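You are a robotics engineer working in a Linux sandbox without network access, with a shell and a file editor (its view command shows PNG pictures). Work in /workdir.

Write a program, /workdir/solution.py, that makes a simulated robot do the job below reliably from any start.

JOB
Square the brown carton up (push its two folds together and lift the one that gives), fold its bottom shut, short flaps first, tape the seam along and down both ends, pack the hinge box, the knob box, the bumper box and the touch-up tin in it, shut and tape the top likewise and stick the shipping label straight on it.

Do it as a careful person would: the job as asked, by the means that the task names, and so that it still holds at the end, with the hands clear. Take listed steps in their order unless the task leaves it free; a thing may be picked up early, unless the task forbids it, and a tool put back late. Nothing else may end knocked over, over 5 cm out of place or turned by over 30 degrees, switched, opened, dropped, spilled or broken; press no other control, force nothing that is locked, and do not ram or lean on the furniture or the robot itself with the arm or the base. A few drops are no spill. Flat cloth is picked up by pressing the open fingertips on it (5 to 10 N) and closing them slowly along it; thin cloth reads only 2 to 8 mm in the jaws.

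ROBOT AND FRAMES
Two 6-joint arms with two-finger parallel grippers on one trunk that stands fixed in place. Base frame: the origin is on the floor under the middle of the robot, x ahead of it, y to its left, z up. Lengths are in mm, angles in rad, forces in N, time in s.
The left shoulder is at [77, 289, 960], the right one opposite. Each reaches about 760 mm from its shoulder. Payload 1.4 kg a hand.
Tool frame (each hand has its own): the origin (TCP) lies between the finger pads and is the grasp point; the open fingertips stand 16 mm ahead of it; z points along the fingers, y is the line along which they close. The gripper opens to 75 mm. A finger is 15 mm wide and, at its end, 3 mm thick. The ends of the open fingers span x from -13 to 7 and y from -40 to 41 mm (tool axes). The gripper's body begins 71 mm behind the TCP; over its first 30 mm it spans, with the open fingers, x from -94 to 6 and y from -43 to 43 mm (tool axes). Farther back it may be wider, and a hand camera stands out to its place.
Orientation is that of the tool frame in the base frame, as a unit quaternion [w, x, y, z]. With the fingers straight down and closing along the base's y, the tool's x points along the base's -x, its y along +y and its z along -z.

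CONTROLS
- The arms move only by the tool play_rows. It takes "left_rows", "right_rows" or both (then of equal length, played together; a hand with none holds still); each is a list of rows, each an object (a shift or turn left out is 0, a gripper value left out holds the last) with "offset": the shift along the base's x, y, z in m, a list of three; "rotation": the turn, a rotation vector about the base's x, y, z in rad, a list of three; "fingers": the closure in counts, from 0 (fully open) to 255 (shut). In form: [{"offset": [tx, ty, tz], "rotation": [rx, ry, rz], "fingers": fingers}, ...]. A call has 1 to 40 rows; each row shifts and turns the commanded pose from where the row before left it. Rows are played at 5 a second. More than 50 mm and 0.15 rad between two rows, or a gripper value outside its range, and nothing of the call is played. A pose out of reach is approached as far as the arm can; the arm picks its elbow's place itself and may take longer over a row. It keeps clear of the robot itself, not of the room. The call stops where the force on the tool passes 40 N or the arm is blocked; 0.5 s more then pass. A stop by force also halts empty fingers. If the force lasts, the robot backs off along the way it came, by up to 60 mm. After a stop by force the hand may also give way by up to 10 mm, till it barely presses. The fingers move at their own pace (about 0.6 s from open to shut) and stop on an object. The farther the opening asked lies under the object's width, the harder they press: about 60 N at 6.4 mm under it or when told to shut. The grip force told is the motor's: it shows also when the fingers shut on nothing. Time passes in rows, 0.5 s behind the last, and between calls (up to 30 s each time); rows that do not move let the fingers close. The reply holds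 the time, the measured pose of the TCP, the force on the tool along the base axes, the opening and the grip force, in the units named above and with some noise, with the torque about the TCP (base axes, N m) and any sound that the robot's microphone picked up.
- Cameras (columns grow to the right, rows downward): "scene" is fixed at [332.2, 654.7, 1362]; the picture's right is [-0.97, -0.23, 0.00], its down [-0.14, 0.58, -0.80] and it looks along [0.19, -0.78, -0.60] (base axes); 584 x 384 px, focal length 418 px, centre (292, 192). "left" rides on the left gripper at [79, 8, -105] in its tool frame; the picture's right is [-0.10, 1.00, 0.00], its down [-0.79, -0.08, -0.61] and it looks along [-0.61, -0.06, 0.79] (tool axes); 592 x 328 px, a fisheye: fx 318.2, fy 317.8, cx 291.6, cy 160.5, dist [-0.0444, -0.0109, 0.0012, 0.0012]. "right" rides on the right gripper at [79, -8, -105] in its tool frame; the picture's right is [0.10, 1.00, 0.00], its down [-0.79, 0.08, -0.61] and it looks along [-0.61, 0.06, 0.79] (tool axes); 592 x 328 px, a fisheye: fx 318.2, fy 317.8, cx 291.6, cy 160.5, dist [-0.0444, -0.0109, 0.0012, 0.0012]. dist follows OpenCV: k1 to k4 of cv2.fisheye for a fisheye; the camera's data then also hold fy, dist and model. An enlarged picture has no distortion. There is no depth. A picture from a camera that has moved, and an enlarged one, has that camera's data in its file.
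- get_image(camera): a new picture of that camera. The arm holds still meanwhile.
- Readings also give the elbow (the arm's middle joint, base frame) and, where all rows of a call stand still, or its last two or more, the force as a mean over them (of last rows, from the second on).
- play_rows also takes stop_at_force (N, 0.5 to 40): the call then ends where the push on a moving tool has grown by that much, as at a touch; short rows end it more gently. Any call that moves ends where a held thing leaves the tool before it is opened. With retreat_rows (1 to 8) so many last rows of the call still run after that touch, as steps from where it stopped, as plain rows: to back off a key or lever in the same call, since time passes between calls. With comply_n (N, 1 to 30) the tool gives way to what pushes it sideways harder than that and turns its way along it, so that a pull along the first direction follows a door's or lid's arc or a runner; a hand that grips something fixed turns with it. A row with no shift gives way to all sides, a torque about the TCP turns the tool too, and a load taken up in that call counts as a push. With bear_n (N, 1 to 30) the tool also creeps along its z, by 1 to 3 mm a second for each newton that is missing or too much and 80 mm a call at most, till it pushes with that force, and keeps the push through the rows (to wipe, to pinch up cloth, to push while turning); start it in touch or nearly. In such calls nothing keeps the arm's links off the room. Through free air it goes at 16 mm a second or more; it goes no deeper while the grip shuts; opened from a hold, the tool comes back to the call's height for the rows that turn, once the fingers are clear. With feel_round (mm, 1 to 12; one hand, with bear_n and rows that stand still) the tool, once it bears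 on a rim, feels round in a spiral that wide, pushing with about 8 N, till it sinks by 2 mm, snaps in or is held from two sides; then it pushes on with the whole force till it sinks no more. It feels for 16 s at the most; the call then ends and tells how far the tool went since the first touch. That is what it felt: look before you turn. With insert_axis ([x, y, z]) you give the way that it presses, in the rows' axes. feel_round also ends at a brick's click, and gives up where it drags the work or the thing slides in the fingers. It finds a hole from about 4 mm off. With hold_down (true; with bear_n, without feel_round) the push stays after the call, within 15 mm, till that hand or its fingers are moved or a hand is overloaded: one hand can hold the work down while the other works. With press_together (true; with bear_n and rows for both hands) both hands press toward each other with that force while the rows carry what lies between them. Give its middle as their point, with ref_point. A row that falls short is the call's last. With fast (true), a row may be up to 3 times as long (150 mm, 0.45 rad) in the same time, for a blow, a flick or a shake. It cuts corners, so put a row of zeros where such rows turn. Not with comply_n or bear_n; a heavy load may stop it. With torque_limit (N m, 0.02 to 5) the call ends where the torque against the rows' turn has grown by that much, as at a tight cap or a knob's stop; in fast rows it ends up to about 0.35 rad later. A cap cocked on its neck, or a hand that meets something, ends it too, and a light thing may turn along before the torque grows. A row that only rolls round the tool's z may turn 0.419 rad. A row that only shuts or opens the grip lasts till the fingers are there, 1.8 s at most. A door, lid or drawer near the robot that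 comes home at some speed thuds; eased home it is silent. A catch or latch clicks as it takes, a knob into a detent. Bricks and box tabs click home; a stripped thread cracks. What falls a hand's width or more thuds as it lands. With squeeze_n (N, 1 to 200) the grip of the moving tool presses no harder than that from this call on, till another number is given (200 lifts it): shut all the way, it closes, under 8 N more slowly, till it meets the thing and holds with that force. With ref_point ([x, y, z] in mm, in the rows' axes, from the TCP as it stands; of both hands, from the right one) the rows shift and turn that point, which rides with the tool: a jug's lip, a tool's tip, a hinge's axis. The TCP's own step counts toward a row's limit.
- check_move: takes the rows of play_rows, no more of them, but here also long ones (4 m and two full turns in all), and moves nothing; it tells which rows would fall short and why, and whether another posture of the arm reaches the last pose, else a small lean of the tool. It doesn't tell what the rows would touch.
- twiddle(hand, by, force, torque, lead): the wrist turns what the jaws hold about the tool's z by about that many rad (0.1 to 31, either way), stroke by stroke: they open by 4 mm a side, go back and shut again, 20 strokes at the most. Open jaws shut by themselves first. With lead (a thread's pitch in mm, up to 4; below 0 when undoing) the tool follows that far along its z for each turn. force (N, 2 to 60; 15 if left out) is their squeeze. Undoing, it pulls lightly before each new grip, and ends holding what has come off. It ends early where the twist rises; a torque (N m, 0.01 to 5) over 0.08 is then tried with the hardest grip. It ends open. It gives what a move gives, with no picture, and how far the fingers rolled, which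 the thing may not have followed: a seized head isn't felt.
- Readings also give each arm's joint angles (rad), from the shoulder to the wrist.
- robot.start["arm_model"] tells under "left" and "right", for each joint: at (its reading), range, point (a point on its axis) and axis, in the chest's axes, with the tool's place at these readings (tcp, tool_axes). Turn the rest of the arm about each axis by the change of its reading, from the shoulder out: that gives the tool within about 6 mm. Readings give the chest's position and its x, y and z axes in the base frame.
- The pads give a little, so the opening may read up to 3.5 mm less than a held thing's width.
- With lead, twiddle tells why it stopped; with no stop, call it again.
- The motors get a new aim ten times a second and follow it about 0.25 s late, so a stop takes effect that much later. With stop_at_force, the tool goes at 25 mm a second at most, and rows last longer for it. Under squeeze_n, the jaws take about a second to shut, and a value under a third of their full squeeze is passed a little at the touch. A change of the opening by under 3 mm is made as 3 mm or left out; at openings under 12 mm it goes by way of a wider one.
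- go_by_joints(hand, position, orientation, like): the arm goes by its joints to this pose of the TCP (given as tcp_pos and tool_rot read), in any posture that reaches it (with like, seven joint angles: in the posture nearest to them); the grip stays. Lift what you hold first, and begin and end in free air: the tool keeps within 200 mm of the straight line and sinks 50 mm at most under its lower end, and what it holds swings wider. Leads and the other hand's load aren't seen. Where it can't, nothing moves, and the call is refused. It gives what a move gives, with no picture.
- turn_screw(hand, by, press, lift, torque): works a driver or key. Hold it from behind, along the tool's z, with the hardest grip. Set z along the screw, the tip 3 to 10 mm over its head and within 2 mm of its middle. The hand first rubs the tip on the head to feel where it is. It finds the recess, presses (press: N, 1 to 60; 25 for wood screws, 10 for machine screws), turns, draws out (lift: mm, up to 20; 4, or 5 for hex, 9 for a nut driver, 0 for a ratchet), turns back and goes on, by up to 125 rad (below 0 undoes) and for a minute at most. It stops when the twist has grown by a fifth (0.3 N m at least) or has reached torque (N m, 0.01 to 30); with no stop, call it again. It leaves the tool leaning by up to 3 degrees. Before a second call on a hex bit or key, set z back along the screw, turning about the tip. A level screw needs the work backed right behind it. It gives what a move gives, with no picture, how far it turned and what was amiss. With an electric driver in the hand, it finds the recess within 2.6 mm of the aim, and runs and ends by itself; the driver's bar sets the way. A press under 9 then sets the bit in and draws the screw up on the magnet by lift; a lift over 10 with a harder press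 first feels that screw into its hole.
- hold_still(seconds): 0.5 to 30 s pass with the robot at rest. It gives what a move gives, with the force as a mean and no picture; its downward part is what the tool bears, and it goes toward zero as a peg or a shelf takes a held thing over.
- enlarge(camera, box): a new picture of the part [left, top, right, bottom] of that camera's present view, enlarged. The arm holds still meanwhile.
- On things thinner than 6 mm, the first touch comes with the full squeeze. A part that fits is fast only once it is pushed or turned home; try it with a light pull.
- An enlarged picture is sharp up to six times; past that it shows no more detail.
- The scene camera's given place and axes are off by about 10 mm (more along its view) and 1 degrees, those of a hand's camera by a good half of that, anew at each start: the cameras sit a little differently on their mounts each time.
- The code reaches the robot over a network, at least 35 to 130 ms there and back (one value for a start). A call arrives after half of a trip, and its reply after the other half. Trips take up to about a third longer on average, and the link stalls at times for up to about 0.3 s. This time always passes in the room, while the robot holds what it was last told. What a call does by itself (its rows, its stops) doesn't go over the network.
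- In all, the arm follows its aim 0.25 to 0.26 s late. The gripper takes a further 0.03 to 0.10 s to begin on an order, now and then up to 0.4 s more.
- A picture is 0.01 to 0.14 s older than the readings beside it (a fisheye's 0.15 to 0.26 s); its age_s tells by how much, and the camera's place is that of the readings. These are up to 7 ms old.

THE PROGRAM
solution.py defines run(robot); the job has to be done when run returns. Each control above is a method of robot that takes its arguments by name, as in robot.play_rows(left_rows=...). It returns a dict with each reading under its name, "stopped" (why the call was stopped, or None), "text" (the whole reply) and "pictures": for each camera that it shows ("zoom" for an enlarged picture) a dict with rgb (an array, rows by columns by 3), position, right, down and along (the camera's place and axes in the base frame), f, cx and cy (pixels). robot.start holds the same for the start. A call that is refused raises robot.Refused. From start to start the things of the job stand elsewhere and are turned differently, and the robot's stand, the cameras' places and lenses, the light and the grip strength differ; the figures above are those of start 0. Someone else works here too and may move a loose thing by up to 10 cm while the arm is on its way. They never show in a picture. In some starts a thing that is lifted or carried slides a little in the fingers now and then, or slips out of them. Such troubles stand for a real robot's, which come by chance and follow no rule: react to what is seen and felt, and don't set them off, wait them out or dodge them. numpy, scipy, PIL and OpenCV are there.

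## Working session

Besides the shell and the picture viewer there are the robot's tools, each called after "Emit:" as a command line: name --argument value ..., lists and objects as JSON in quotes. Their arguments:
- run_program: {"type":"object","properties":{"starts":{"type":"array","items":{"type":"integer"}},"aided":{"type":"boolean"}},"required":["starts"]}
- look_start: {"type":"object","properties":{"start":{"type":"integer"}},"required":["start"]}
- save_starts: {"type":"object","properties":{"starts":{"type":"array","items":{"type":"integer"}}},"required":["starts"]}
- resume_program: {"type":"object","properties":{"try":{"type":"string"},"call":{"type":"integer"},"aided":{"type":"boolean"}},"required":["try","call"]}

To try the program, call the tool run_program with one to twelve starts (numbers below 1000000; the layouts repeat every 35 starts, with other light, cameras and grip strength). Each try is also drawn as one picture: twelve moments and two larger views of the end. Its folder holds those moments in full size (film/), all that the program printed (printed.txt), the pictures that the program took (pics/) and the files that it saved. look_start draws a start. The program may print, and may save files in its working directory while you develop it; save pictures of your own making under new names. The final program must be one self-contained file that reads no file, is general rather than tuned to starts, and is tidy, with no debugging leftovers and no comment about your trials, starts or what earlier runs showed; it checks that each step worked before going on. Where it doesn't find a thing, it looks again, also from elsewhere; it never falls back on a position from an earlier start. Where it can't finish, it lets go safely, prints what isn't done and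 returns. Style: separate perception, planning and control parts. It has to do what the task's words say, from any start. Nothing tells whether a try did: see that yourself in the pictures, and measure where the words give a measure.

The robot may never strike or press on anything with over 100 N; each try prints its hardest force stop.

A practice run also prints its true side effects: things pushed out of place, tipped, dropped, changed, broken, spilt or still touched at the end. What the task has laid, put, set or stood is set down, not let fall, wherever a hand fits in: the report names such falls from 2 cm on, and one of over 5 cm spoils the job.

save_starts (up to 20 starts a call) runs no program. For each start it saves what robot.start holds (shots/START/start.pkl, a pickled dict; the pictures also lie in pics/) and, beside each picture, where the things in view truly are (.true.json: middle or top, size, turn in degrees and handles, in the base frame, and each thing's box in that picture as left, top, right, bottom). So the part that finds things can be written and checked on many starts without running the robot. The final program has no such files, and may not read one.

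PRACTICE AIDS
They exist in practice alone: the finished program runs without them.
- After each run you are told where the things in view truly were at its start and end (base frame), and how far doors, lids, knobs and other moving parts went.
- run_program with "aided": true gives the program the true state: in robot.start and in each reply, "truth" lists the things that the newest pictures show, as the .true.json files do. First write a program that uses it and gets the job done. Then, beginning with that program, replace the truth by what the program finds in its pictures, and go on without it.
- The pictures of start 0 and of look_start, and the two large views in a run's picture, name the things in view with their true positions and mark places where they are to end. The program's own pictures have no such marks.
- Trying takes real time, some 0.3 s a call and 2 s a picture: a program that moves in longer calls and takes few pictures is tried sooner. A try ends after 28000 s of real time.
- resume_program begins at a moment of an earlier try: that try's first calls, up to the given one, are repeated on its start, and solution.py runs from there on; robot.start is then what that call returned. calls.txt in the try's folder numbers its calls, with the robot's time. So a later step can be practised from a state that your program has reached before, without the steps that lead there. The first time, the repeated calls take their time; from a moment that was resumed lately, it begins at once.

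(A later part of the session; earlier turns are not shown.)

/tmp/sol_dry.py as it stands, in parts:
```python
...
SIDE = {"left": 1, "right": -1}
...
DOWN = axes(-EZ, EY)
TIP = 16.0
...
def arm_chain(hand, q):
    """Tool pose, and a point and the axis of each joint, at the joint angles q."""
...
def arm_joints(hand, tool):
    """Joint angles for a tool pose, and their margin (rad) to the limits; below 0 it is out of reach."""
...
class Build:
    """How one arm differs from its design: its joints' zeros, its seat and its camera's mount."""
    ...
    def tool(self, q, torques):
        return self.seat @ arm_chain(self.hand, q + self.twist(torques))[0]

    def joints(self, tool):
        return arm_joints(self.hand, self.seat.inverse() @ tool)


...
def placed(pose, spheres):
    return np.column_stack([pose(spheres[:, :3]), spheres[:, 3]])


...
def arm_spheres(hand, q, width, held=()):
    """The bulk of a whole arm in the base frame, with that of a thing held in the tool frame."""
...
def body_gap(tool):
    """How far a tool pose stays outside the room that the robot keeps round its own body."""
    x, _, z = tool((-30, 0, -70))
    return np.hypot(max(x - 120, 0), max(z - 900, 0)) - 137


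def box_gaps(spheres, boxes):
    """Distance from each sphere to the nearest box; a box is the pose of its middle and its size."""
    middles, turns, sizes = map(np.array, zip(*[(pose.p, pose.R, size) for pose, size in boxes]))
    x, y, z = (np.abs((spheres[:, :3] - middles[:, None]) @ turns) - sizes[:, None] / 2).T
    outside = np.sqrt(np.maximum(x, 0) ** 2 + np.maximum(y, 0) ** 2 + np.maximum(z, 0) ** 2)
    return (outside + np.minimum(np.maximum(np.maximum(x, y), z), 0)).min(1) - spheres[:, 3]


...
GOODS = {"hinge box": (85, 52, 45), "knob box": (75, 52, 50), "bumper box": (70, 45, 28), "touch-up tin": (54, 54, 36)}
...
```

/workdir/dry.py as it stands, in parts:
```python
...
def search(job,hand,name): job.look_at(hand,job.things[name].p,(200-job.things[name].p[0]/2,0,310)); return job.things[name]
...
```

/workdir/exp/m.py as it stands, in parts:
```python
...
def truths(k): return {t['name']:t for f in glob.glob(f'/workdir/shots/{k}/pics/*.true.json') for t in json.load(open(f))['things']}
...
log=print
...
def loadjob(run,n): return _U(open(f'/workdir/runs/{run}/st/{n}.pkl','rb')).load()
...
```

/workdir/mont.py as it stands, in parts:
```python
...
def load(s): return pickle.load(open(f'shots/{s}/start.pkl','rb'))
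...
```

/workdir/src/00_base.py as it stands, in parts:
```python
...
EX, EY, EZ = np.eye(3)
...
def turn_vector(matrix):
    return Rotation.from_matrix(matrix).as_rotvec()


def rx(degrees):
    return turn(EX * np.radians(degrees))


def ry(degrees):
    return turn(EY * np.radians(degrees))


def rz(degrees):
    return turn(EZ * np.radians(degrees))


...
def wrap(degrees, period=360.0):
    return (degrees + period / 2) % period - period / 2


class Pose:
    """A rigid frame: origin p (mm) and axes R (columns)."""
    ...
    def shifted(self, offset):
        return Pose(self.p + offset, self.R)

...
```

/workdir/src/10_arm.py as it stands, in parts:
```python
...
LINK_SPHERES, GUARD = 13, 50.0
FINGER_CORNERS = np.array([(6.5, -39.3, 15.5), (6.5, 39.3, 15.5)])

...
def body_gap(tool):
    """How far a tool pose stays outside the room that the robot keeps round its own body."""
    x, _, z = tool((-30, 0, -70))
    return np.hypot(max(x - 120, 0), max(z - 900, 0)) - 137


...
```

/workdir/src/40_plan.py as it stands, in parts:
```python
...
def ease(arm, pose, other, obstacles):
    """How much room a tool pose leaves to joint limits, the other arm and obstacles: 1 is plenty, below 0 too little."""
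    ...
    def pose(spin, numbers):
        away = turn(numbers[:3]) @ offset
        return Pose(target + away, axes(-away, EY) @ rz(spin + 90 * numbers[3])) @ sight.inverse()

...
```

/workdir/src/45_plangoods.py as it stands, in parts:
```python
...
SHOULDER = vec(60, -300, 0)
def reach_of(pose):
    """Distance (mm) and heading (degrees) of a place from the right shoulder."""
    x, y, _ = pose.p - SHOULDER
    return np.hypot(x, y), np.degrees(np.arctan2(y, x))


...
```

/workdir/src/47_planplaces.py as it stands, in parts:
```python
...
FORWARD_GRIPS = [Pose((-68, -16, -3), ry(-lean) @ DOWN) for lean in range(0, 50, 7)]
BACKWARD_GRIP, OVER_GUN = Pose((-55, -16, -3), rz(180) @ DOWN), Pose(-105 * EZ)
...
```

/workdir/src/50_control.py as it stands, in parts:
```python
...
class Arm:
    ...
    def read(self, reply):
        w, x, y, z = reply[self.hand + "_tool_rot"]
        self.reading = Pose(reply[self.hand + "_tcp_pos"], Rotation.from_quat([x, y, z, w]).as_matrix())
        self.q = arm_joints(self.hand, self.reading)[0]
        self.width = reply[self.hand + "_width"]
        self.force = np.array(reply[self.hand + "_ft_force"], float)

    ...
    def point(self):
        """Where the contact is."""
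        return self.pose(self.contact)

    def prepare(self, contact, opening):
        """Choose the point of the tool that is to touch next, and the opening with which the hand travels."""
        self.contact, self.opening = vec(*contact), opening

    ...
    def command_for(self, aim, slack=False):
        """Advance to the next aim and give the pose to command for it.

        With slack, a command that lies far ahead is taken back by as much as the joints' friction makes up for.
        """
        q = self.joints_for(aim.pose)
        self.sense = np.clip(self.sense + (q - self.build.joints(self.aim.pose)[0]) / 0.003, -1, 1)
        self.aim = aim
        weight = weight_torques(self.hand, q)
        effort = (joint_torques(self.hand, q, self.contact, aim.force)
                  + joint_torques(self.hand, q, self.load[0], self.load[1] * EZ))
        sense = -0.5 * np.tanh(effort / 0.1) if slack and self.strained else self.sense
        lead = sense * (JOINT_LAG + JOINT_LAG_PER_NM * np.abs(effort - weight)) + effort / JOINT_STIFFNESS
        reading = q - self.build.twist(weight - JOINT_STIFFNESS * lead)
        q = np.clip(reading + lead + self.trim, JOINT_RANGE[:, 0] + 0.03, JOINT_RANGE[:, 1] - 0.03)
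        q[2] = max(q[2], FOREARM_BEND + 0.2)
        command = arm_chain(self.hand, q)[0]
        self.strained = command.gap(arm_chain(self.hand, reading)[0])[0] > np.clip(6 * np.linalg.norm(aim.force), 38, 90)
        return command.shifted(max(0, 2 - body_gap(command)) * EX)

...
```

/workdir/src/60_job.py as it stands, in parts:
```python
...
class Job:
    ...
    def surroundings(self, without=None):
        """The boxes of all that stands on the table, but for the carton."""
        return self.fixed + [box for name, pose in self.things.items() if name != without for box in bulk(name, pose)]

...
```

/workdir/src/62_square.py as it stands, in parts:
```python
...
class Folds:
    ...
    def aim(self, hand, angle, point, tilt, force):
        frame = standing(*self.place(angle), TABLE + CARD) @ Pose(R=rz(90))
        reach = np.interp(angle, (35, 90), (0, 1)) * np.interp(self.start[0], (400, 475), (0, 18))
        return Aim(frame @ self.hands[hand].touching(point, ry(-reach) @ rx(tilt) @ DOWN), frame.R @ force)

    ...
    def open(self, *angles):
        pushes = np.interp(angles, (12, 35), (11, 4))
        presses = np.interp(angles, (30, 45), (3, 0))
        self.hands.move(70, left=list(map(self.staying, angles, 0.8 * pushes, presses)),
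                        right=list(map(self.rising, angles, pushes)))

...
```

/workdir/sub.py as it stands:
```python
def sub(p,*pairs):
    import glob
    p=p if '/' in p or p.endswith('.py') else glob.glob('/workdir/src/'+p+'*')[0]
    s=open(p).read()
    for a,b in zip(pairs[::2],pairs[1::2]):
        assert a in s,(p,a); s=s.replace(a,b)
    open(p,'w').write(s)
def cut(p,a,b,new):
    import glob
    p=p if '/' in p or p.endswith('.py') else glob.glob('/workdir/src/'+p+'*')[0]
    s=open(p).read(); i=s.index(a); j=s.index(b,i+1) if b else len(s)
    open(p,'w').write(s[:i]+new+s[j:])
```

```bash
cd /workdir; cat > exp/sl.py <<'E'
exec(open('exp/m.py').read())
import os
np.set_printoptions(precision=0)
for run in sys.argv[1:]:
    ns=sorted(int(f[:-4]) for f in os.listdir(f'runs/{run}/st') if f[0]!='v' and f.endswith('pkl')); prev=None; pend=None
    for n in ns:
        if n<70 or n>260: continue
        job,T=loadjob(run,n)
        if job.step!=3 or job.carton.corner>10: continue
        if len(job.possible)==1 and job.possible[0].corner<10 and pend is None:
            pend=(n,job.possible[0].pose,job.carton.pose,[job.hands[h].aim.pose.R[2] for h in SIDE])
        elif pend and not job.possible:
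            n0,a,b,zs=pend; c=job.carton.pose; pend=None
            print(run[-7:],n0,'from',a.p[:2],'plan',(b.p-a.p)[:2],round(wrap(b.yaw-a.yaw)),'got',(c.p-a.p)[:2],round(wrap(c.yaw-a.yaw)),'pitch/roll',[np.degrees(np.arcsin(z[:2])) for z in zs])
E
python3 exp/sl.py 068_start{3,5,10,12,17,22}
```

```text
_start3 140 from [445.  55.] plan [-33. -13.] 13 got [-12.  -5.] 8 pitch/roll [array([-17.,   6.]), array([-16.,   0.])]
_start3 154 from [433.  50.] plan [-21.  -8.] 5 got [-1. -1.] 0 pitch/roll [array([-17.,   6.]), array([-15.,   0.])]
_start3 168 from [432.  49.] plan [-20.  -7.] 5 got [-2. -3.] 0 pitch/roll [array([-17.,   6.]), array([-15.,   0.])]
_start3 182 from [430.  46.] plan [-18.  -4.] 4 got [-1.  1.] 0 pitch/roll [array([-17.,   6.]), array([-15.,   0.])]
_start3 196 from [429.  48.] plan [-17.  -6.] 4 got [-0. -1.] 0 pitch/roll [array([-17.,   6.]), array([-15.,   0.])]
_start5 97 from [469. 117.] plan [-57. -32.] 15 got [-37. -22.] 13 pitch/roll [array([-17.,   6.]), array([-21.,   0.])]
_start5 111 from [432.  95.] plan [-20. -10.] 2 got [-3. -2.] 0 pitch/roll [array([-17.,   6.]), array([-19.,   0.])]
_start5 125 from [429.  93.] plan [-17.  -8.] 2 got [-1. -1.] 0 pitch/roll [array([-17.,   6.]), array([-19.,   0.])]
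_start5 139 from [428.  92.] plan [-16.  -7.] 2 got [-1. -1.] 0 pitch/roll [array([-17.,   6.]), array([-19.,   0.])]
_start5 185 from [424.  98.] plan [-12. -13.] 2 got [-1. -4.] 0 pitch/roll [array([-17.,   6.]), array([-19.,   0.])]
start10 165 from [445. 138.] plan [-33. -53.] -16 got [-18. -41.] -11 pitch/roll [array([-17.,   6.]), array([-17.,   0.])]
start10 179 from [427.  98.] plan [-15. -13.] -5 got [-2. -8.] -5 pitch/roll [array([-17.,   6.]), array([-18.,   0.])]
start12 159 from [388. 115.] plan [ 24. -30.] 1 got [ 12. -19.] 4 pitch/roll [array([-17.,   6.]), array([-19.,   0.])]
start12 173 from [400.  96.] plan [ 12. -11.] -3 got [ 2. -1.] 0 pitch/roll [array([-17.,   6.]), array([-18.,   0.])]
start17 120 from [458.  71.] plan [-46.  14.] -1 got [-29.  11.] -1 pitch/roll [array([-17.,   6.]), array([-18.,   0.])]
start17 134 from [429.  82.] plan [-17.   3.] 0 got [-1. -0.] -2 pitch/roll [array([-17.,   6.]), array([-19.,   0.])]
start17 148 from [428.  82.] plan [-16.   3.] 2 got [0. 0.] 0 pitch/roll [array([-17.,   6.]), array([-19.,   0.])]
start17 162 from [428.  82.] plan [-16.   3.] 2 got [-1.  0.] -1 pitch/roll [array([-17.,   6.]), array([-19.,   0.])]
start22 150 from [493. 217.] plan [ -59. -132.] 2 got [ -45. -110.] 2 pitch/roll [array([-17.,   6.]), array([-22.,   0.])]
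start22 164 from [448. 107.] plan [-14. -21.] 0 got [-2. -8.] 0 pitch/roll [array([-17.,   6.]), array([-22.,   0.])]
start22 178 from [445.  98.] plan [-11. -13.] 0 got [-1. -3.] 0 pitch/roll [array([-17.,   6.]), array([-22.,   0.])]
```

```bash
cd /workdir; cat > exp/dg.py <<'E'
exec(open('exp/m.py').read())
import os,re
np.set_printoptions(precision=0)
for run in sys.argv[1:]:
    L=open(f'runs/{run}/log.txt').read().split('\n'); last=None
    for i,l in enumerate(L):
        if 'MOVE' in l and 'drag' in l:
            j=next(k for k in range(i,len(L)) if 'GOT' in L[k]); rows=[x for x in L[i:j] if x.startswith('#') and '768. ]' in x]
            n=int(rows[0].split()[0][1:]); job,T=loadjob(run,n); R=job.hands.right.aim.pose.R
            s=f"lean {np.degrees(np.arccos(-R[2,2])):.0f} down-in-tool {np.round(-R[2]*100)} w {job.hands.right.width:.0f} fell {job.hands.right.point[2]<755}"
            if s!=last: print(run,n,s,L[j])
            last=s
E
python3 exp/dg.py 068_start17 068_start22; python3 - <<'E'
exec(open('exp/m.py').read())
for k in range(35):
    T=truths(k); out=[]
    for n in GOODS:
        if n in T:
            p=Pose(T[n]['centre'],rz(T[n]['yaw'])); d,h=reach_of(p)
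            if d>560: out.append(f"{n[:3]} d{d:.0f} h{h:.0f} rel{wrap(p.yaw-h,180):.0f}")
    if out: print(k,' | '.join(out))
E
```

```text
068_start17 496 lean 53 down-in-tool [80. -0. 60.] w 31 fell True   GOT [702.7 -84.1 754. ] -73
068_start17 509 lean 53 down-in-tool [80.  0. 60.] w 31 fell True   GOT [701.4 -83.3 754. ] -73
068_start17 522 lean 53 down-in-tool [80.  0. 60.] w 32 fell True   GOT [699.3 -82.3 754. ] -73
068_start17 548 lean 53 down-in-tool [80. -0. 60.] w 32 fell True   GOT [697.5 -81.4 754. ] -74
068_start17 598 lean 53 down-in-tool [80.  0. 60.] w 32 fell True   GOT [696.9 -81.5 754. ] -73
068_start17 622 lean 53 down-in-tool [80. -0. 60.] w 32 fell True   GOT [695.8 -81.7 754. ] -74
068_start17 648 lean 53 down-in-tool [80.  0. 60.] w 32 fell True   GOT [696.  -81.4 754. ] -74
068_start17 661 lean 53 down-in-tool [80.  0. 60.] w 33 fell True   GOT [696.1 -81.3 754. ] -73
068_start17 684 lean 53 down-in-tool [80.  0. 60.] w 32 fell True   GOT [696.2 -81.  754. ] -73
068_start17 697 lean 53 down-in-tool [80.  0. 60.] w 31 fell True   GOT [695.7 -80.5 754. ] -74
068_start17 709 lean 53 down-in-tool [80. -0. 60.] w 33 fell True   GOT [696.1 -80.2 754. ] -73
068_start17 721 lean 53 down-in-tool [80. -0. 60.] w 32 fell True   GOT [695.1 -80.5 754. ] -73
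068_start17 734 lean 53 down-in-tool [80.  0. 60.] w 32 fell True   GOT [695.5 -80.3 754. ] -73
068_start17 771 lean 53 down-in-tool [80. -0. 60.] w 32 fell True   GOT [694.9 -80.7 754. ] -73
068_start17 784 lean 53 down-in-tool [80.  0. 60.] w 33 fell True   GOT [695.7 -80.5 754. ] -74
068_start17 797 lean 53 down-in-tool [80. -0. 60.] w 32 fell True   GOT [695.2 -79.8 754. ] -72
068_start17 810 lean 53 down-in-tool [80.  0. 60.] w 33 fell True   GOT [695.8 -80.3 754. ] -74
068_start17 823 lean 53 down-in-tool [80.  0. 60.] w 31 fell True   GOT [695.3 -79.8 754. ] -73
068_start17 836 lean 53 down-in-tool [80.  0. 60.] w 32 fell True   GOT [694.9 -79.8 754. ] -73
068_start17 848 lean 53 down-in-tool [80. -0. 60.] w 33 fell True   GOT [695.4 -79.8 754. ] -74
068_start17 871 lean 53 down-in-tool [80.  0. 60.] w 32 fell True   GOT [695.1 -80.  754. ] -72
068_start17 897 lean 53 down-in-tool [80.  0. 60.] w 31 fell True   GOT [695.3 -80.4 754. ] -73
068_start17 910 lean 53 down-in-tool [80. -0. 60.] w 33 fell True   GOT [694.8 -79.5 754. ] -73
068_start17 923 lean 53 down-in-tool [80.  0. 60.] w 32 fell True   GOT [695.6 -79.9 754. ] -72
068_start17 936 lean 53 down-in-tool [80. -0. 60.] w 32 fell True   GOT [695.1 -79.9 754. ] -72
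068_start17 949 lean 53 down-in-tool [80.  0. 60.] w 32 fell True   GOT [695.  -80.8 754. ] -71
068_start17 974 lean 53 down-in-tool [80. -0. 60.] w 32 fell True   GOT [694.7 -80.7 754. ] -71
068_start17 1000 lean 53 down-in-tool [80.  0. 60.] w 32 fell True   GOT [694.7 -80.6 754. ] -71
068_start17 1012 lean 53 down-in-tool [80. -0. 60.] w 33 fell True   GOT [695.2 -80.5 754. ] -71
068_start17 1024 lean 53 down-in-tool [80. -0. 60.] w 32 fell True   GOT [695.3 -80.4 754. ] -71
068_start17 1037 lean 53 down-in-tool [80.  0. 60.] w 31 fell True   GOT [694.8 -80.1 754. ] -71
068_start17 1060 lean 53 down-in-tool [80. -0. 60.] w 32 fell True   GOT [695.2 -80.6 754. ] -71
068_start17 1073 lean 53 down-in-tool [80. -0. 60.] w 33 fell True   GOT [695.7 -80.6 754. ] -71
068_start17 1086 lean 53 down-in-tool [80. -0. 60.] w 32 fell True   GOT [694.6 -80.1 754. ] -71
068_start17 1099 lean 53 down-in-tool [80.  0. 60.] w 32 fell True   GOT [695. -80. 754.] -71
068_start17 1112 lean 53 down-in-tool [80. -0. 60.] w 32 fell True   GOT [694.1 -80.8 754. ] -70
068_start17 1151 lean 53 down-in-tool [80. -0. 60.] w 33 fell True   GOT [692.7 -82.8 754. ] -67
068_start17 1168 lean 53 down-in-tool [80.  0. 60.] w 32 fell True   GOT [691.2 -82.9 754. ] -67
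068_start17 1181 lean 45 down-in-tool [71. -0. 71.] w 32 fell False   GOT [ 570. -119.  754.] -18
0 tou d569 h-8 rel12
1 bum d567 h4 rel-69
2 kno d574 h25 rel-73
4 hin d705 h32 rel48 | bum d575 h28 rel-36
5 tou d637 h18 rel1
6 kno d564 h-0 rel-11
11 bum d590 h24 rel72
12 bum d592 h29 rel45
14 tou d687 h18 rel88
17 bum d676 h18 rel89
18 kno d574 h1 rel28 | tou d562 h15 rel-50
20 bum d602 h26 rel74 | tou d653 h34 rel-63
21 hin d616 h30 rel-28 | tou d567 h17 rel1
22 bum d714 h19 rel-36
23 bum d586 h20 rel26
24 tou d576 h18 rel75
30 bum d569 h18 rel28
31 bum d627 h24 rel85 | tou d570 h1 rel78
34 bum d592 h17 rel-70Traceback (most recent call last):
  File "/workdir/exp/dg.py", line 9, in <module>
    n=int(rows[0].split()[0][1:]); job,T=loadjob(run,n); R=job.hands.right.aim.pose.R
          ~~~~^^^
IndexError: list index out of range
```

```bash
cd /workdir; sed -i "s/and '768. \]' in x/and re.search(r'768\\\\. ?\\\\] err',x)/; s/if s!=last:/if 1:/" exp/dg.py; python3 exp/dg.py 068_start22; python3 - <<'E'
exec(open('exp/m.py').read())
b=Build('right')
for roll in (0,30,60,90):
  out=[]
  for lean in (35,40,43,45,53,60,68):
    best=[0,0]
    for d in range(560,800,2):
        top=SHOULDER+rz(20)@(d,0,768); t=Pose(top,rz(20)@ry(-lean)@rz(roll)@DOWN)@Pose((-5,0,-TIP)); m=b.joints(t)[1]
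        if m>0.1: best[0]=d
        if m>0.035: best[1]=d
    out.append(f'{lean}:{best[0]}/{best[1]}')
  print(roll,*out)
E
```

```text
068_start22 388 lean 53 down-in-tool [ 0. 80. 60.] w 0 fell True   GOT [740.1 -71.7 754. ] -17
068_start22 401 lean 53 down-in-tool [ 0. 80. 60.] w 0 fell True   GOT [738.6 -72.3 754. ] -16
068_start22 413 lean 53 down-in-tool [ 0. 80. 60.] w 0 fell True   GOT [736.5 -73.2 754. ] -16
068_start22 426 lean 53 down-in-tool [ 0. 80. 60.] w 0 fell True   GOT [731.9 -73.7 754. ] -16
068_start22 438 lean 53 down-in-tool [ 0. 80. 60.] w 0 fell True   GOT [730.5 -74.5 754. ] -16
068_start22 450 lean 45 down-in-tool [ 0. 71. 71.] w 0 fell False   GOT [676.2 -89.5 754. ] -15
068_start22 463 lean 45 down-in-tool [71. -0. 71.] w 32 fell False   GOT [547. -96. 754.] 30
068_start22 478 lean 20 down-in-tool [34.  0. 94.] w 32 fell False   GOT [494.5 -97.2 754. ] 30
0 35:624/634 40:646/656 43:658/668 45:666/676 53:696/706 60:718/726 68:736/746
30 35:630/640 40:650/660 43:662/672 45:670/680 53:698/708 60:720/730 68:738/748
60 35:644/654 40:664/674 43:676/686 45:682/692 53:708/718 60:726/736 68:742/752
90 35:664/674 40:682/692 43:692/702 45:700/708 53:722/732 60:736/746 68:746/756
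```

```bash
cd /workdir; W=170 ./lg 068_start5 408 437 | grep -v "T#"; python3 - <<'E'
exec(open('exp/m.py').read())
job,T=loadjob('068_start5',431); A=job.hands.right
print(A.command.p,A.command.R,body_gap(A.command),A.reading.p,np.degrees(A.q)); t,pts,_=arm_chain('right',arm_joints('right',A.command)[0]); print(pts, job.edge)
name,pose,hold=job.borrowed['right']; print(hold.R)
E
grep -h "robot's body" runs/*/log.txt runs/*/printed.txt | cut -c1-200 | head; grep -l "robot's body" runs/*/log.txt runs/*/printed.txt
```

```text
#410 t807.8 l aim [203.3 488.6 1051.3] err [-0.9 0. -1.8] [-0.6 0.7 -0.1] P [0.2 -0.1 0.4] w 74.9 g 4
== 8 rest ['left'] @410 t807.8
 MOVE bumper box relocation [571.1 -172.5 754.] -31 [320. -428. 754.] 0
#411 t811.9 r aim [556.8 -155.3 798.9] err [-2.4 -0.3 -3.4] [0.3 0.4 -0.2] P [-0.1 -0.3 -0.3] w 64.7 g 11
 APP bumper box (([-2.2, 1. , 0.]), (-0.9)) 0.87
#414 t814.5 r aim [561.3 -162.1 777.3] err [-10.1 -4. -10.7] [-0.6 2.1 0.1] P [0.4 0.3 1.7] w 64.7 g 14
#416 t816.7 r aim [561.3 -162.1 777.3] err [4.5 -0.2 1.1] [0.2 -0.5 -0.] P [-0.1 -0.1 -0.9] w 64.7 g 28
#417 t817.7 r aim [561.3 -162.1 777.3] err [-0.5 -1.3 -1.1] [-0.1 -0. -0.1] P [-0.1 0.1 0.5] w 64.7 g 21
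#418 t819.1 r aim [568.9 -171.5 752.] err [-3.5 -3.5 -0.9] [-0.3 0.3 -0.5] P [0.2 0.3 0.4] w 64.7 g 13
#420 t821.1 r aim [568.9 -171.5 752.] err [-4. -3.9 -3.4] [-0.6 0.5 -0.] P [0.1 0.1 -1.1] w 64.7 g 15
#421 t822.2 r aim [568.9 -171.5 752.] err [4.2 0.7 0.9] [-0.2 -0.5 0.1] P [-0.2 0.2 -0.6] w 64.7 g 17
#422 t823.1 r aim [568.9 -171.5 752.] err [2.3 2.1 -0.8] [0.4 0. 0.3] P [0. 0.1 -0.4] w 64.7 g 19
#423 t825.0 r aim [568.9 -171.5 752.] err [-2.7 0.7 -4.9] [0.1 0.7 0.3] P [-0. 0.2 0.8] w 44.6 g 24
#424 t826.4 r aim [568.9 -171.5 782.] err [4.7 4. 2.2] [0.8 -0.8 0.3] P [-0.3 -0.2 -0.9] w 44.6 g 29
#426 t836.7 r aim [320. -428. 782.] err [3.1 -3. 0.4] [-0.4 -0.3 -0.2] P [-0.4 0.4 0.4] w 44.6 g 3
#427 t838.1 r aim [320. -428. 764.] err [-2.2 0.4 -1.6] [0.1 0.4 -0.2] P [0.1 0.1 -0.] w 44.6 g 6
#429 t840.1 r aim [320. -428. 764.] err [-0.8 -0.3 0.4] [-0.1 -0.1 -0.1] P [0.6 0.1 -2.] w 44.6 g 23
#430 t841.5 r aim [320. -428. 752.] err [-6.2 2.2 -3.2] [0.4 1. -0.1] P [0.4 0.1 -1.] w 44.6 g 7
#431 t842.6 r aim [320. -428. 752.] err [-6.2 2.4 -3.2] [0.5 1. -0.1] P [0.4 0.1 0.5] w 61.4 g 6
 TEXT 432 right hand out of reach, approached as far as the arm can: row 1 (row 1: the arm would meet the robot's body; short by 22.0 mm and 0.017 rad)
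FAIL an arm was held up on its way 8 ['gather_goods', 'relocate_good', 'lay_good', 'move']
#434 t846.2 l aim [237.3 490.9 1102.6] err [0.1 -0. -1.7] [-0.4 0.5 -0.1] P [0. -0. 0.2] w 74.9 g 1
#435 t848.2 r aim [313.6 -425.2 808.6] err [0.9 0. -2.4] [-0. -0.2 0.1] P [-0.9 0.3 1.5] w 61.4 g 12
#436 t850.9 r aim [299.4 -313.9 1040.5] err [-0.3 0.3 1.8] [0.2 -0.5 0.4] P [0.4 -0.1 -1.9] w 74.9 g 8
[ 306.32 -431.09  758.84] [[-0.92  0.01  0.4 ]
 [ 0.01  1.    0.  ]
 [-0.4   0.01 -0.92]] 48.983088248374315 [ 306.6 -433.8  763.7] [-30.65  16.13 144.09  -0.57  79.12 -28.69]
[[  60.   -300.    960.  ]
 [  77.15 -310.29  960.  ]
 [ 143.97 -350.36 1212.24]
 [ 258.58 -419.08  998.36]
 [ 280.6  -432.29  928.95]
 [ 280.6  -432.29  928.95]] 278.0
[[-0.91  0.    0.41]
 [ 0.    1.    0.  ]
 [-0.41  0.   -0.91]]
  TEXT 430 right hand out of reach, approached as far as the arm can: row 2 (row 2: the arm would meet the robot's body; short by 10.0 mm and 0.0 rad)
right hand would fall short: row 39 (row 39: the arm would meet the robot's body; short by 4.0 mm and 0.0 rad; no clear posture reaches the last pose from here; it does with the tool turned by [-0.244
right hand would fall short: row 37, 38, 39 (row 37: the arm would meet the robot's body; short by 9.0 mm and 0.0 rad; no clear posture reaches the last pose from here; it does with the tool turned by
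left hand would fall short: row 26, 27, 28, 29, 30, 31, 32, 33, 34, 35, 36, 37, 38, 39 (row 26: the arm would meet the robot's body; short by 9.0 mm and 0.0 rad; no clear posture reaches the last pose
  TEXT 432 right hand out of reach, approached as far as the arm can: row 1 (row 1: the arm would meet the robot's body; short by 22.0 mm and 0.017 rad)
runs/054_start8/log.txt
runs/055_start8/log.txt
runs/068_start5/log.txt
```

```bash
cd /workdir; cat > exp/g1.py <<'E'
def main(robot,job,H):
    import re
    rng=np.random.default_rng(1); out=[]
    for k in range(260):
        hand='right' if k%4 else 'left'; A=H[hand]
        while True:
            R=rx(rng.uniform(-35,35))@ry(rng.uniform(-50,30))@rz(rng.uniform(-130,130)*rng.choice((0.3,1)))@DOWN
            y,z=SIDE[hand]*rng.uniform(-50,600),rng.choice((755,755,790,850,900))
            xs=np.arange(400,140,-7.)[:38]
            if all(arm_joints(hand,Pose((x,y,z),R))[1]>0.03 for x in (400,330,260)): break
        P=Pose((xs[0],y,z),R); M=P.shifted((0,0,0))
        rows=[{'offset':((P.p-A.reading.p)/1000).tolist(),'rotation':turn_vector(R@A.reading.R.T).tolist()}]+[{'offset':[-0.007,0,0]}]*37
        t=robot._r.check_move(**{hand+'_rows':rows})['text']
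        out.append((hand,y,z,R,t))
    pickle.dump(out,open('guard.pkl','wb'))
E
NODRY=1 ./mk g1
```

```text
(no output)
```

Emit:
run_program --starts '[5]' --aided true

```text
start 5: the program ran to its end; ended at 16 s after 260 calls; force stops 0; side effects: none; picture: runs/069_start5/film.png
truly, at the start (base frame, mm): brown carton middle [496.0, 195.0, 742.0], turned -106.0 degrees; hinge box middle [342.0, -330.0, 762.0], turned -6.0 degrees; brown carton inside top [453.0, 207.0, 828.0], turned -106.0 degrees; knob box middle [496.0, -353.0, 765.0], turned -99.0 degrees; bumper box middle [572.0, -178.0, 754.0], turned 147.0 degrees; touch-up tin middle [665.0, -100.0, 758.0], turned 19.0 degrees; shipping label middle [665.0, -210.0, 815.0], turned -90.0 degrees; orange profile block middle [370.0, -508.0, 761.0], turned -90.0 degrees; green profile block middle [420.0, -450.0, 761.0], turned -90.0 degrees; brown carton back bottom flap middle [360.0, 57.0, 752.0], turned to 0.0 degrees (shut 90.0, open 0.0); brown carton right bottom flap middle [354.0, 22.0, 745.0], turned to -0.0 degrees (shut 90.0, open 0.0); red profile block middle [480.0, -508.0, 761.0], turned -90.0 degrees; brown carton back wall middle [450.0, 32.0, 752.0], turned to 178.0 degrees (shut 90.0, open 0.0); brown carton front bottom flap middle [406.0, 221.0, 742.0], turned to 0.0 degrees (shut 90.0, open 0.0); brown carton right wall middle [441.0, -2.0, 745.0], turned to 2.0 degrees (shut 90.0, open 0.0); yellow profile block middle [540.0, -450.0, 761.0], turned -90.0 degrees
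truly, at the end (base frame, mm): brown carton middle [496.0, 195.0, 742.0], turned -106.0 degrees; hinge box middle [342.0, -330.0, 762.0], turned -6.0 degrees; brown carton inside top [453.0, 207.0, 828.0], turned -106.0 degrees; knob box middle [496.0, -353.0, 765.0], turned -99.0 degrees; bumper box middle [572.0, -178.0, 754.0], turned 147.0 degrees; touch-up tin middle [665.0, -100.0, 758.0], turned 19.0 degrees; shipping label middle [665.0, -210.0, 815.0], turned -90.0 degrees; orange profile block middle [370.0, -508.0, 761.0], turned -90.0 degrees; green profile block middle [420.0, -450.0, 761.0], turned -90.0 degrees; brown carton back bottom flap middle [360.0, 57.0, 752.0], turned to 0.0 degrees (shut 90.0, open 0.0); brown carton right bottom flap middle [354.0, 22.0, 745.0], turned to -0.0 degrees (shut 90.0, open 0.0); red profile block middle [480.0, -508.0, 761.0], turned -90.0 degrees; brown carton back wall middle [450.0, 32.0, 752.0], turned to 178.0 degrees (shut 90.0, open 0.0); brown carton front bottom flap middle [406.0, 221.0, 742.0], turned to 0.0 degrees (shut 90.0, open 0.0); brown carton right wall middle [441.0, -2.0, 745.0], turned to 2.0 degrees (shut 90.0, open 0.0); yellow profile block middle [540.0, -450.0, 761.0], turned -90.0 degrees
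truly, parts that move: brown carton back bottom flap turns from 90 (shut) to 0 (open) degrees: 0 at the start, 0 to 0 on the way, 0 at the end; brown carton right bottom flap turns from 90 (shut) to 0 (open) degrees: -0 at the start, -0 to -0 on the way, -0 at the end; brown carton back wall turns from 90 (shut) to 0 (open) degrees: 178 at the start, 178 to 178 on the way, 178 at the end; brown carton front bottom flap turns from 90 (shut) to 0 (open) degrees: 0 at the start, 0 to 0 on the way, 0 at the end; brown carton right wall turns from 90 (shut) to 0 (open) degrees: 2 at the start, 2 to 2 on the way, 2 at the end
```

```bash
cd /workdir; cat > exp/g2.py <<'E'
exec(open('exp/m.py').read())
import re
np.set_printoptions(precision=0)
D=pickle.load(open('runs/069_start5/guard.pkl','rb')); rows=[]
for hand,y,z,R,t in D:
    m=re.search(r'\(row (\d+): ([^;]*); short by ([\d.]+)',t)
    if not m: continue
    k=int(m[1]); x=400-7*(k-1)
    rows.append((hand,Pose((x+3,y,z),R),'body' in m[2],k))
B=[r for r in rows if r[2] and r[3]>1]
if __name__=='__main__':
  print(len(D),len(rows),len(B))
  for hand,P,_,k in sorted(B,key=lambda r:abs(r[1].p[1]))[::4]:
    q=arm_joints(hand,P)[0]; S=arm_spheres(hand,q,75)[:-13]; i=np.argmin(S[:,0]-S[:,3]+np.maximum(S[:,2]-S[:,3]-900,0)*3)
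    print(hand[0],P.p,'gap',round(body_gap(P)),'pt',P((-30,0,-70)),'cam',P((90,0,-118)),'kn',P((-44,0,-166)))
E
python3 exp/g2.py
```

```text
260 203 188
l [242.   2. 755.] gap 11 pt [268.  23. 824.] cam [171. 108. 831.] kn [281.  65. 910.]
r [312. -10. 755.] gap 37 pt [294. -46. 819.] cam [170. -44. 783.] kn [249. -91. 892.]
r [256.  16. 755.] gap 31 pt [288. -17. 816.] cam [171. -56. 853.] kn [305. -65. 898.]
l [172. -27. 850.] gap -75 pt [178.  -2. 922.] cam [ 52.  25. 920.] kn [ 161.   33. 1010.]
r [298. -52. 850.] gap 10 pt [266. -70. 917.] cam [153. -26. 871.] kn [204. -84. 990.]
l [151.  63. 755.] gap -51 pt [206.  79. 805.] cam [114.  96. 895.] kn [256. 103. 885.]
l [291.  85. 755.] gap 5 pt [262.  66. 823.] cam [152.  34. 762.] kn [204.  36. 895.]
r [256. -98. 755.] gap 9 pt [266. -57. 818.] cam [ 158. -109.  866.] kn [258. -16. 906.]
l [284. 105. 755.] gap 43 pt [300. 129. 826.] cam [175. 157. 841.] kn [295. 164. 916.]
l [263. 119. 790.] gap -27 pt [230. 121. 859.] cam [243. 250. 857.] kn [192. 149. 943.]
r [ 200. -129.  790.] gap -18 pt [ 239. -169.  841.] cam [222. -72. 925.] kn [ 285. -199.  922.]
r [ 186. -136.  850.] gap -75 pt [ 176. -139.  926.] cam [  52. -167.  906.] kn [ 140. -147. 1015.]
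l [270. 143. 755.] gap -3 pt [254. 144. 829.] cam [183.  37. 811.] kn [220. 124. 918.]
l [312. 154. 755.] gap 30 pt [287. 154. 827.] cam [172. 195. 783.] kn [233. 162. 907.]
l [221. 158. 790.] gap -24 pt [233. 142. 864.] cam [207. 266. 891.] kn [243. 147. 960.]
l [172. 171. 755.] gap -39 pt [218. 205. 806.] cam [125. 189. 895.] kn [257. 243. 886.]
r [ 298. -178.  790.] gap 45 pt [ 302. -145.  858.] cam [ 173. -129.  854.] kn [ 281. -100.  942.]
r [ 151. -185.  900.] gap -66 pt [ 140. -218.  968.] cam [  17. -181.  963.] kn [ 103. -251. 1051.]
r [ 284. -198.  755.] gap 24 pt [ 281. -204.  831.] cam [ 174. -275.  818.] kn [ 257. -225.  922.]
r [ 263. -210.  755.] gap 29 pt [ 286. -195.  826.] cam [ 164. -209.  866.] kn [ 291. -179.  922.]
r [ 312. -223.  755.] gap 43 pt [ 300. -178.  815.] cam [ 174. -208.  808.] kn [ 260. -127.  888.]
r [ 298. -234.  755.] gap 43 pt [ 300. -283.  812.] cam [ 177. -253.  839.] kn [ 279. -339.  889.]
r [ 172. -246.  850.] gap -77 pt [ 176. -216.  920.] cam [  48. -202.  918.] kn [ 157. -176. 1006.]
r [ 242. -250.  755.] gap -28 pt [ 229. -284.  822.] cam [ 190. -170.  869.] kn [ 206. -304.  914.]
r [ 312. -256.  755.] gap 42 pt [ 299. -240.  828.] cam [ 175. -221.  798.] kn [ 259. -216.  913.]
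r [ 221. -271.  755.] gap -30 pt [ 227. -271.  831.] cam [ 204. -144.  830.] kn [ 230. -247.  925.]
r [ 200. -277.  900.] gap -25 pt [ 214. -232.  960.] cam [  88. -231.  986.] kn [ 208. -176. 1039.]
r [ 312. -284.  755.] gap 43 pt [ 300. -312.  825.] cam [ 173. -302.  803.] kn [ 260. -345.  906.]
r [ 193. -290.  850.] gap -13 pt [ 244. -288.  906.] cam [ 166. -364.  976.] kn [ 292. -300.  990.]
r [ 207. -302.  850.] gap -37 pt [ 220. -253.  906.] cam [ 135. -317.  979.] kn [ 220. -203.  990.]
l [172. 313. 900.] gap -39 pt [193. 279. 965.] cam [ 184.  394. 1024.] kn [ 217.  259. 1057.]
r [ 256. -321.  850.] gap -33 pt [ 223. -342.  915.] cam [ 114. -287.  875.] kn [ 161. -358.  988.]
l [186. 327. 790.] gap -44 pt [213. 355. 855.] cam [ 93. 354. 902.] kn [224. 389. 946.]
r [ 200. -343.  755.] gap -3 pt [ 254. -372.  800.] cam [ 162. -426.  872.] kn [ 304. -418.  870.]
r [ 249. -356.  790.] gap -31 pt [ 226. -352.  862.] cam [ 237. -223.  855.] kn [ 199. -322.  951.]
r [ 172. -368.  900.] gap -24 pt [ 218. -345.  956.] cam [ 123. -269.  999.] kn [ 257. -302. 1034.]
r [ 235. -373.  850.] gap -59 pt [ 197. -384.  915.] cam [ 202. -257.  936.] kn [ 150. -373.  999.]
r [ 256. -390.  850.] gap -38 pt [ 219. -447.  884.] cam [ 203. -371.  987.] kn [ 169. -503.  946.]
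r [ 172. -396.  790.] gap -58 pt [ 199. -391.  861.] cam [  78. -387.  904.] kn [ 210. -383.  957.]
r [ 158. -402.  755.] gap -53 pt [ 204. -372.  808.] cam [ 101. -355.  884.] kn [ 242. -332.  887.]
r [ 179. -411.  755.] gap -31 pt [ 226. -415.  815.] cam [ 141. -492.  874.] kn [ 268. -434.  900.]
r [ 172. -424.  850.] gap -80 pt [ 173. -394.  920.] cam [  46. -373.  910.] kn [ 151. -352. 1004.]
r [ 228. -444.  755.] gap -66 pt [ 191. -491.  802.] cam [ 251. -435.  901.] kn [ 157. -539.  879.]
r [ 193. -456.  755.] gap -49 pt [ 208. -453.  830.] cam [  83. -475.  852.] kn [ 202. -453.  926.]
r [ 172. -477.  850.] gap -73 pt [ 179. -476.  926.] cam [  64. -536.  933.] kn [ 165. -488. 1021.]
l [270. 490. 755.] gap -13 pt [244. 505. 825.] cam [184. 391. 823.] kn [199. 501. 911.]
l [228. 497. 755.] gap -47 pt [210. 463. 821.] cam [ 95. 523. 816.] kn [165. 432. 901.]
```

```bash
cd /workdir; python3 - <<'E'
__name__='x'
exec(open('exp/g2.py').read())
from scipy.optimize import least_squares
np.set_printoptions(precision=1)
S=[arm_spheres(h,arm_joints(h,P)[0],75)[:-13] for h,P,_,k in B]
def res(v): return np.array([box_gaps(s,[(Pose((0,0,500)),(2*v[0],2*v[1],2*(v[2]-500)))]).min()-v[3] for s in S])
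r=least_squares(res,[120,450,860,30],loss='soft_l1',f_scale=4); e=res(r.x); print(r.x,np.percentile(e,[0,2,10,50,90,98,100]))
for i in np.argsort(-e)[:6]: print(B[i][0],B[i][1].p,e[i],B[i][1]((90,0,-118)))
E
```

```text
[ 304.8  576.7 1006.  -146.3] [-30.3 -14.9  -9.8   0.4  12.8  35.2  74.1]
left [256.  222.2 900. ] 74.1395139365305 [134.4 275.8 966.1]
right [ 228.  -367.9  900. ] 57.26174696177796 [ 108.5 -341.   983.7]
right [ 228.  -394.8  900. ] 51.40290626705806 [ 103.1 -352.6  968.1]
right [ 235.  -283.6  900. ] 43.10108692748324 [ 121.8 -269.5  995. ]
left [172.  312.8 900. ] 32.46258471281041 [ 184.1  393.9 1023.7]
left [165.  256.7 900. ] 32.080642901905804 [ 208.1  232.3 1039.9]
```

```bash
cd /workdir; python3 - <<'E'
__name__='x'
exec(open('exp/g2.py').read())
from scipy.optimize import least_squares
np.set_printoptions(precision=1)
S=[arm_spheres(h,arm_joints(h,P)[0],75)[:-13] for h,P,_,k in B]
def res(v): return np.array([box_gaps(s,[(Pose((0,0,500)),(2*v[0],2*v[1],2*(v[2]-500)))]).min()-30 for s in S])
r=least_squares(res,[120,450,860],loss='soft_l1',f_scale=4); e=res(r.x); print(r.x,np.percentile(e,[0,2,10,50,90,98,100]))
z=np.array([b[1].p[2] for b in B])
for zz in (755,790,850,900): print(zz,np.percentile(e[z==zz],[0,10,50,90,100]))
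def res(v): return np.array([box_gaps(s,[(Pose((0,0,500)),(2*v[0],2*v[1],2*(v[2]-500))),(Pose((0,0,500)),(2*v[3],2*v[4],2*(v[5]-500)))]).min()-30 for s in S])
r=least_squares(res,[120,450,860,80,350,960],loss='soft_l1',f_scale=4); e=res(r.x); print(r.x,np.percentile(e,[0,2,10,50,90,98,100]))
def res(v): return np.array([box_gaps(s,[(Pose((0,0,500)),(2*v[0],2*v[1],2*(v[2]-500)))]+[(Pose((60,y,500)),(2*v[3],2*v[3],2*(v[4]-500))) for y in (300,-300)]).min()-30 for s in S])
r=least_squares(res,[120,450,860,40,960],loss='soft_l1',f_scale=4); e=res(r.x); print(r.x,np.percentile(e,[0,2,10,50,90,98,100]))
for i in np.argsort(-e)[:4]: print(B[i][0],B[i][1].p,e[i],B[i][1]((90,0,-118)))
E
```

```text
[128.4 414.3 849. ] [-30.2 -25.5 -13.3   0.1  13.4  43.   72.6]
755 [-30.2 -16.1  -5.2   9.9  16.1]
790 [-25.7  -8.5   0.9   9.5  13.3]
850 [-25.3  -9.9   4.4  18.3  28.6]
900 [-3.8  1.8 13.6 66.9 72.6]
[127.8 425.8 836.8  46.7 334.8 981.1] [-69.4 -33.8 -12.3  -0.6  13.5  26.1  36.8]
[ 128.2  426.3  835.7   14.8 1008.1] [-29.9 -16.5  -9.9  -0.4  12.3  18.2  22.3]
left [172.  312.8 900. ] 22.310711392896593 [ 184.1  393.9 1023.7]
right [ 151.  -213.9  900. ] 19.817060942581747 [  75.6 -165.3 1018.2]
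left [165.  256.7 900. ] 19.31902640796332 [ 208.1  232.3 1039.9]
right [ 256.  -390.1  850. ] 18.58828493767998 [ 202.6 -371.1  987.2]
```

```bash
cd /workdir; python3 - <<'E'
__name__='x'
exec(open('exp/g2.py').read())
from scipy.optimize import least_squares
np.set_printoptions(precision=1)
def model(v): return np.array([(v[0],0,v[1],v[2]),(v[3],0,v[4],v[5]),(v[6],0,v[7],v[8]),(v[9],0,v[10],v[11])]),[(Pose((0,0,500)),(240,2*v[12],2*(v[13]-500)))]+[(Pose((60,y,500)),(2*v[14],2*v[14],2*(v[15]-500))) for y in (300,-300)]
v0=np.array([90,-118,58,-44,-86,100,-44,-166,110,0,0,70,420,836,10,1000.])
def res0(v):
    s,b=model(v); return np.array([box_gaps(placed(P,s),b).min() for _,P,_,_ in B])
r=least_squares(lambda v:np.r_[res0(v),(v-v0)/8],v0,loss='soft_l1',f_scale=5); e=res0(r.x); print(r.x,np.percentile(e,[0,2,10,50,90,98,100]))
s,b=model(r.x)
import os
for run in ('068_start12','068_start8','068_start10'):
    low=[]
    for f in os.listdir(f'runs/{run}/st'):
        if f[0]!='v':
            job,T=loadjob(run,int(f[:-4]))
            for h in SIDE:
                c=job.hands[h].command; low.append((round(box_gaps(placed(c,s),b).min()),round(body_gap(c)),h[0],job.step+1))
    print(run,sorted(set(low))[:12],sorted(set(low),key=lambda x:x[1])[:5])
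E
```

```text
[  97.1 -117.7   49.7  -44.5  -65.6  113.2  -58.1 -159.    79.2  -30.2    6.3   83.5  410.   832.2   10.3  987.8] [-27.2 -18.7  -8.6  -0.5   9.7  14.8  25.8]
068_start12 [(24, 14, 'r', 13), (27, 14, 'r', 13), (27, 16, 'r', 13), (30, 17, 'r', 13), (30, 18, 'r', 13), (35, 24, 'r', 13), (49, 2, 'r', 1), (50, 23, 'r', 21), (51, 5, 'r', 18), (51, 70, 'l', 18), (53, 20, 'l', 19), (53, 21, 'l', 19)] [(49, 2, 'r', 1), (61, 2, 'r', 21), (51, 5, 'r', 18), (24, 14, 'r', 13), (27, 14, 'r', 13)]
068_start8 [(40, 24, 'r', 18), (43, 67, 'l', 13), (49, 2, 'r', 1), (57, 25, 'l', 1), (58, 79, 'l', 18), (62, 7, 'r', 21), (63, 44, 'r', 21), (64, 38, 'l', 19), (65, 38, 'l', 19), (72, 42, 'l', 18), (73, 72, 'l', 1), (73, 95, 'l', 13)] [(49, 2, 'r', 1), (62, 7, 'r', 21), (40, 24, 'r', 18), (57, 25, 'l', 1), (65, 38, 'l', 19)]
068_start10 [(49, 2, 'r', 1), (57, 25, 'l', 1), (57, 74, 'l', 13), (60, 30, 'l', 19), (60, 40, 'r', 21), (61, 17, 'r', 18), (62, 6, 'r', 21), (64, 85, 'l', 18), (66, 94, 'r', 14), (68, 95, 'r', 2), (70, 49, 'l', 18), (72, 67, 'r', 21)] [(49, 2, 'r', 1), (62, 6, 'r', 21), (61, 17, 'r', 18), (57, 25, 'l', 1), (60, 30, 'l', 19)]
```

```bash
cd /workdir; python3 - <<'E'
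from sub import *
sub('10','''    x, _, z = tool((-30, 0, -70))
    return np.hypot(max(x - 120, 0), max(z - 900, 0)) - 137
''','''    return box_gaps(placed(tool, HAND_GUARD), BODY).min()
''','''FINGER_CORNERS =''','''HAND_GUARD = np.array([(97, 0, -118, 70), (-44, 0, -66, 133), (-58, 0, -159, 99), (-30, 0, 6, 104)])
BODY = [(Pose((0, 0, 732)), (240, 820, 200))] + [(Pose((60, y, 888)), (20, 20, 200)) for y in (300, -300)]
FINGER_CORNERS =''')
sub('50','max(0, 2 - body_gap(command))','max(0, -body_gap(command))')
E
python3 - <<'E'
exec(open('exp/m.py').read())
import os
ns=sorted(int(f[:-4]) for f in os.listdir('runs/068_start28/st') if f[0]!='v'); job,T=loadjob('068_start28',ns[-1])
g=job.things['tape gun']; print(g.p,g.yaw,job.edge,job.left_edge,job.places,[ (p.p,s) for p,s in job.fixed if p.p[1]>-200],job.carton.pose.p)
arm=copy.copy(job.hands.left); arm.prepare((0,0,0),65); obs=job.surroundings('tape gun')+job.carton.panels
for grip in FORWARD_GRIPS+[Pose((-90,-16,-3),ry(-l)@DOWN) for l in (21,28,35,42)]: print([(round(ease(arm,g@t,job.hands.right.spheres,obs),2),round(arm.build.joints(g@t)[1],2)) for t in (grip,grip@OVER_GUN,grip.shifted(25*EZ))])
for k in range(35):
    t=truths(k).get('red tape gun'); print(k,t and (t['centre'][:2],t['yaw']),end='; ')
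E
```

```text
[695.99 421.15 769.  ] 4.546058273269975 382.0 512.0 {'flat': array([482., 170.]), 'turn': array([482.,  55.]), 'tape': array([440.,  45.]), 'pack': array([457.,   0.])} [(array([964.88, 107.58, 849.61]), (100, 420, 297))] [534.92 114.68 746.81]
[(np.float64(-14.91), np.float64(-0.65)), (np.float64(-17.15), np.float64(-0.76)), (np.float64(-15.23), np.float64(-0.66))]
[(np.float64(-11.03), np.float64(-0.45)), (np.float64(-11.79), np.float64(-0.49)), (np.float64(-11.39), np.float64(-0.47))]
[(np.float64(-7.08), np.float64(-0.25)), (np.float64(-6.28), np.float64(-0.21)), (np.float64(-7.46), np.float64(-0.27))]
[(np.float64(-3.12), np.float64(-0.06)), (np.float64(0.27), np.float64(0.07)), (np.float64(-3.5), np.float64(-0.07))]
[(np.float64(0.56), np.float64(0.14)), (1, np.float64(0.35)), (np.float64(0.49), np.float64(0.12))]
[(1, np.float64(0.33)), (1, np.float64(0.63)), (1, np.float64(0.31))]
[(1, np.float64(0.51)), (1, np.float64(0.9)), (1, np.float64(0.5))]
[(np.float64(0.72), np.float64(0.67)), (1, np.float64(1.13)), (1, np.float64(0.67))]
[(np.float64(0.36), np.float64(0.09)), (np.float64(0.82), np.float64(0.21)), (np.float64(0.28), np.float64(0.07))]
[(1, np.float64(0.28)), (1, np.float64(0.49)), (1, np.float64(0.27))]
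[(1, np.float64(0.47)), (1, np.float64(0.77)), (1, np.float64(0.46))]
[(1, np.float64(0.65)), (1, np.float64(1.04)), (1, np.float64(0.64))]
0 None; 1 None; 2 None; 3 None; 4 None; 5 None; 6 None; 7 None; 8 ([444.0, 402.0], 5.0); 9 None; 10 None; 11 None; 12 ([394.0, 452.0], 5.0); 13 None; 14 None; 15 None; 16 None; 17 None; 18 None; 19 None; 20 ([468.0, 454.0], 12.0); 21 None; 22 None; 23 None; 24 None; 25 None; 26 None; 27 None; 28 None; 29 None; 30 None; 31 None; 32 None; 33 None; 34 None; 
```

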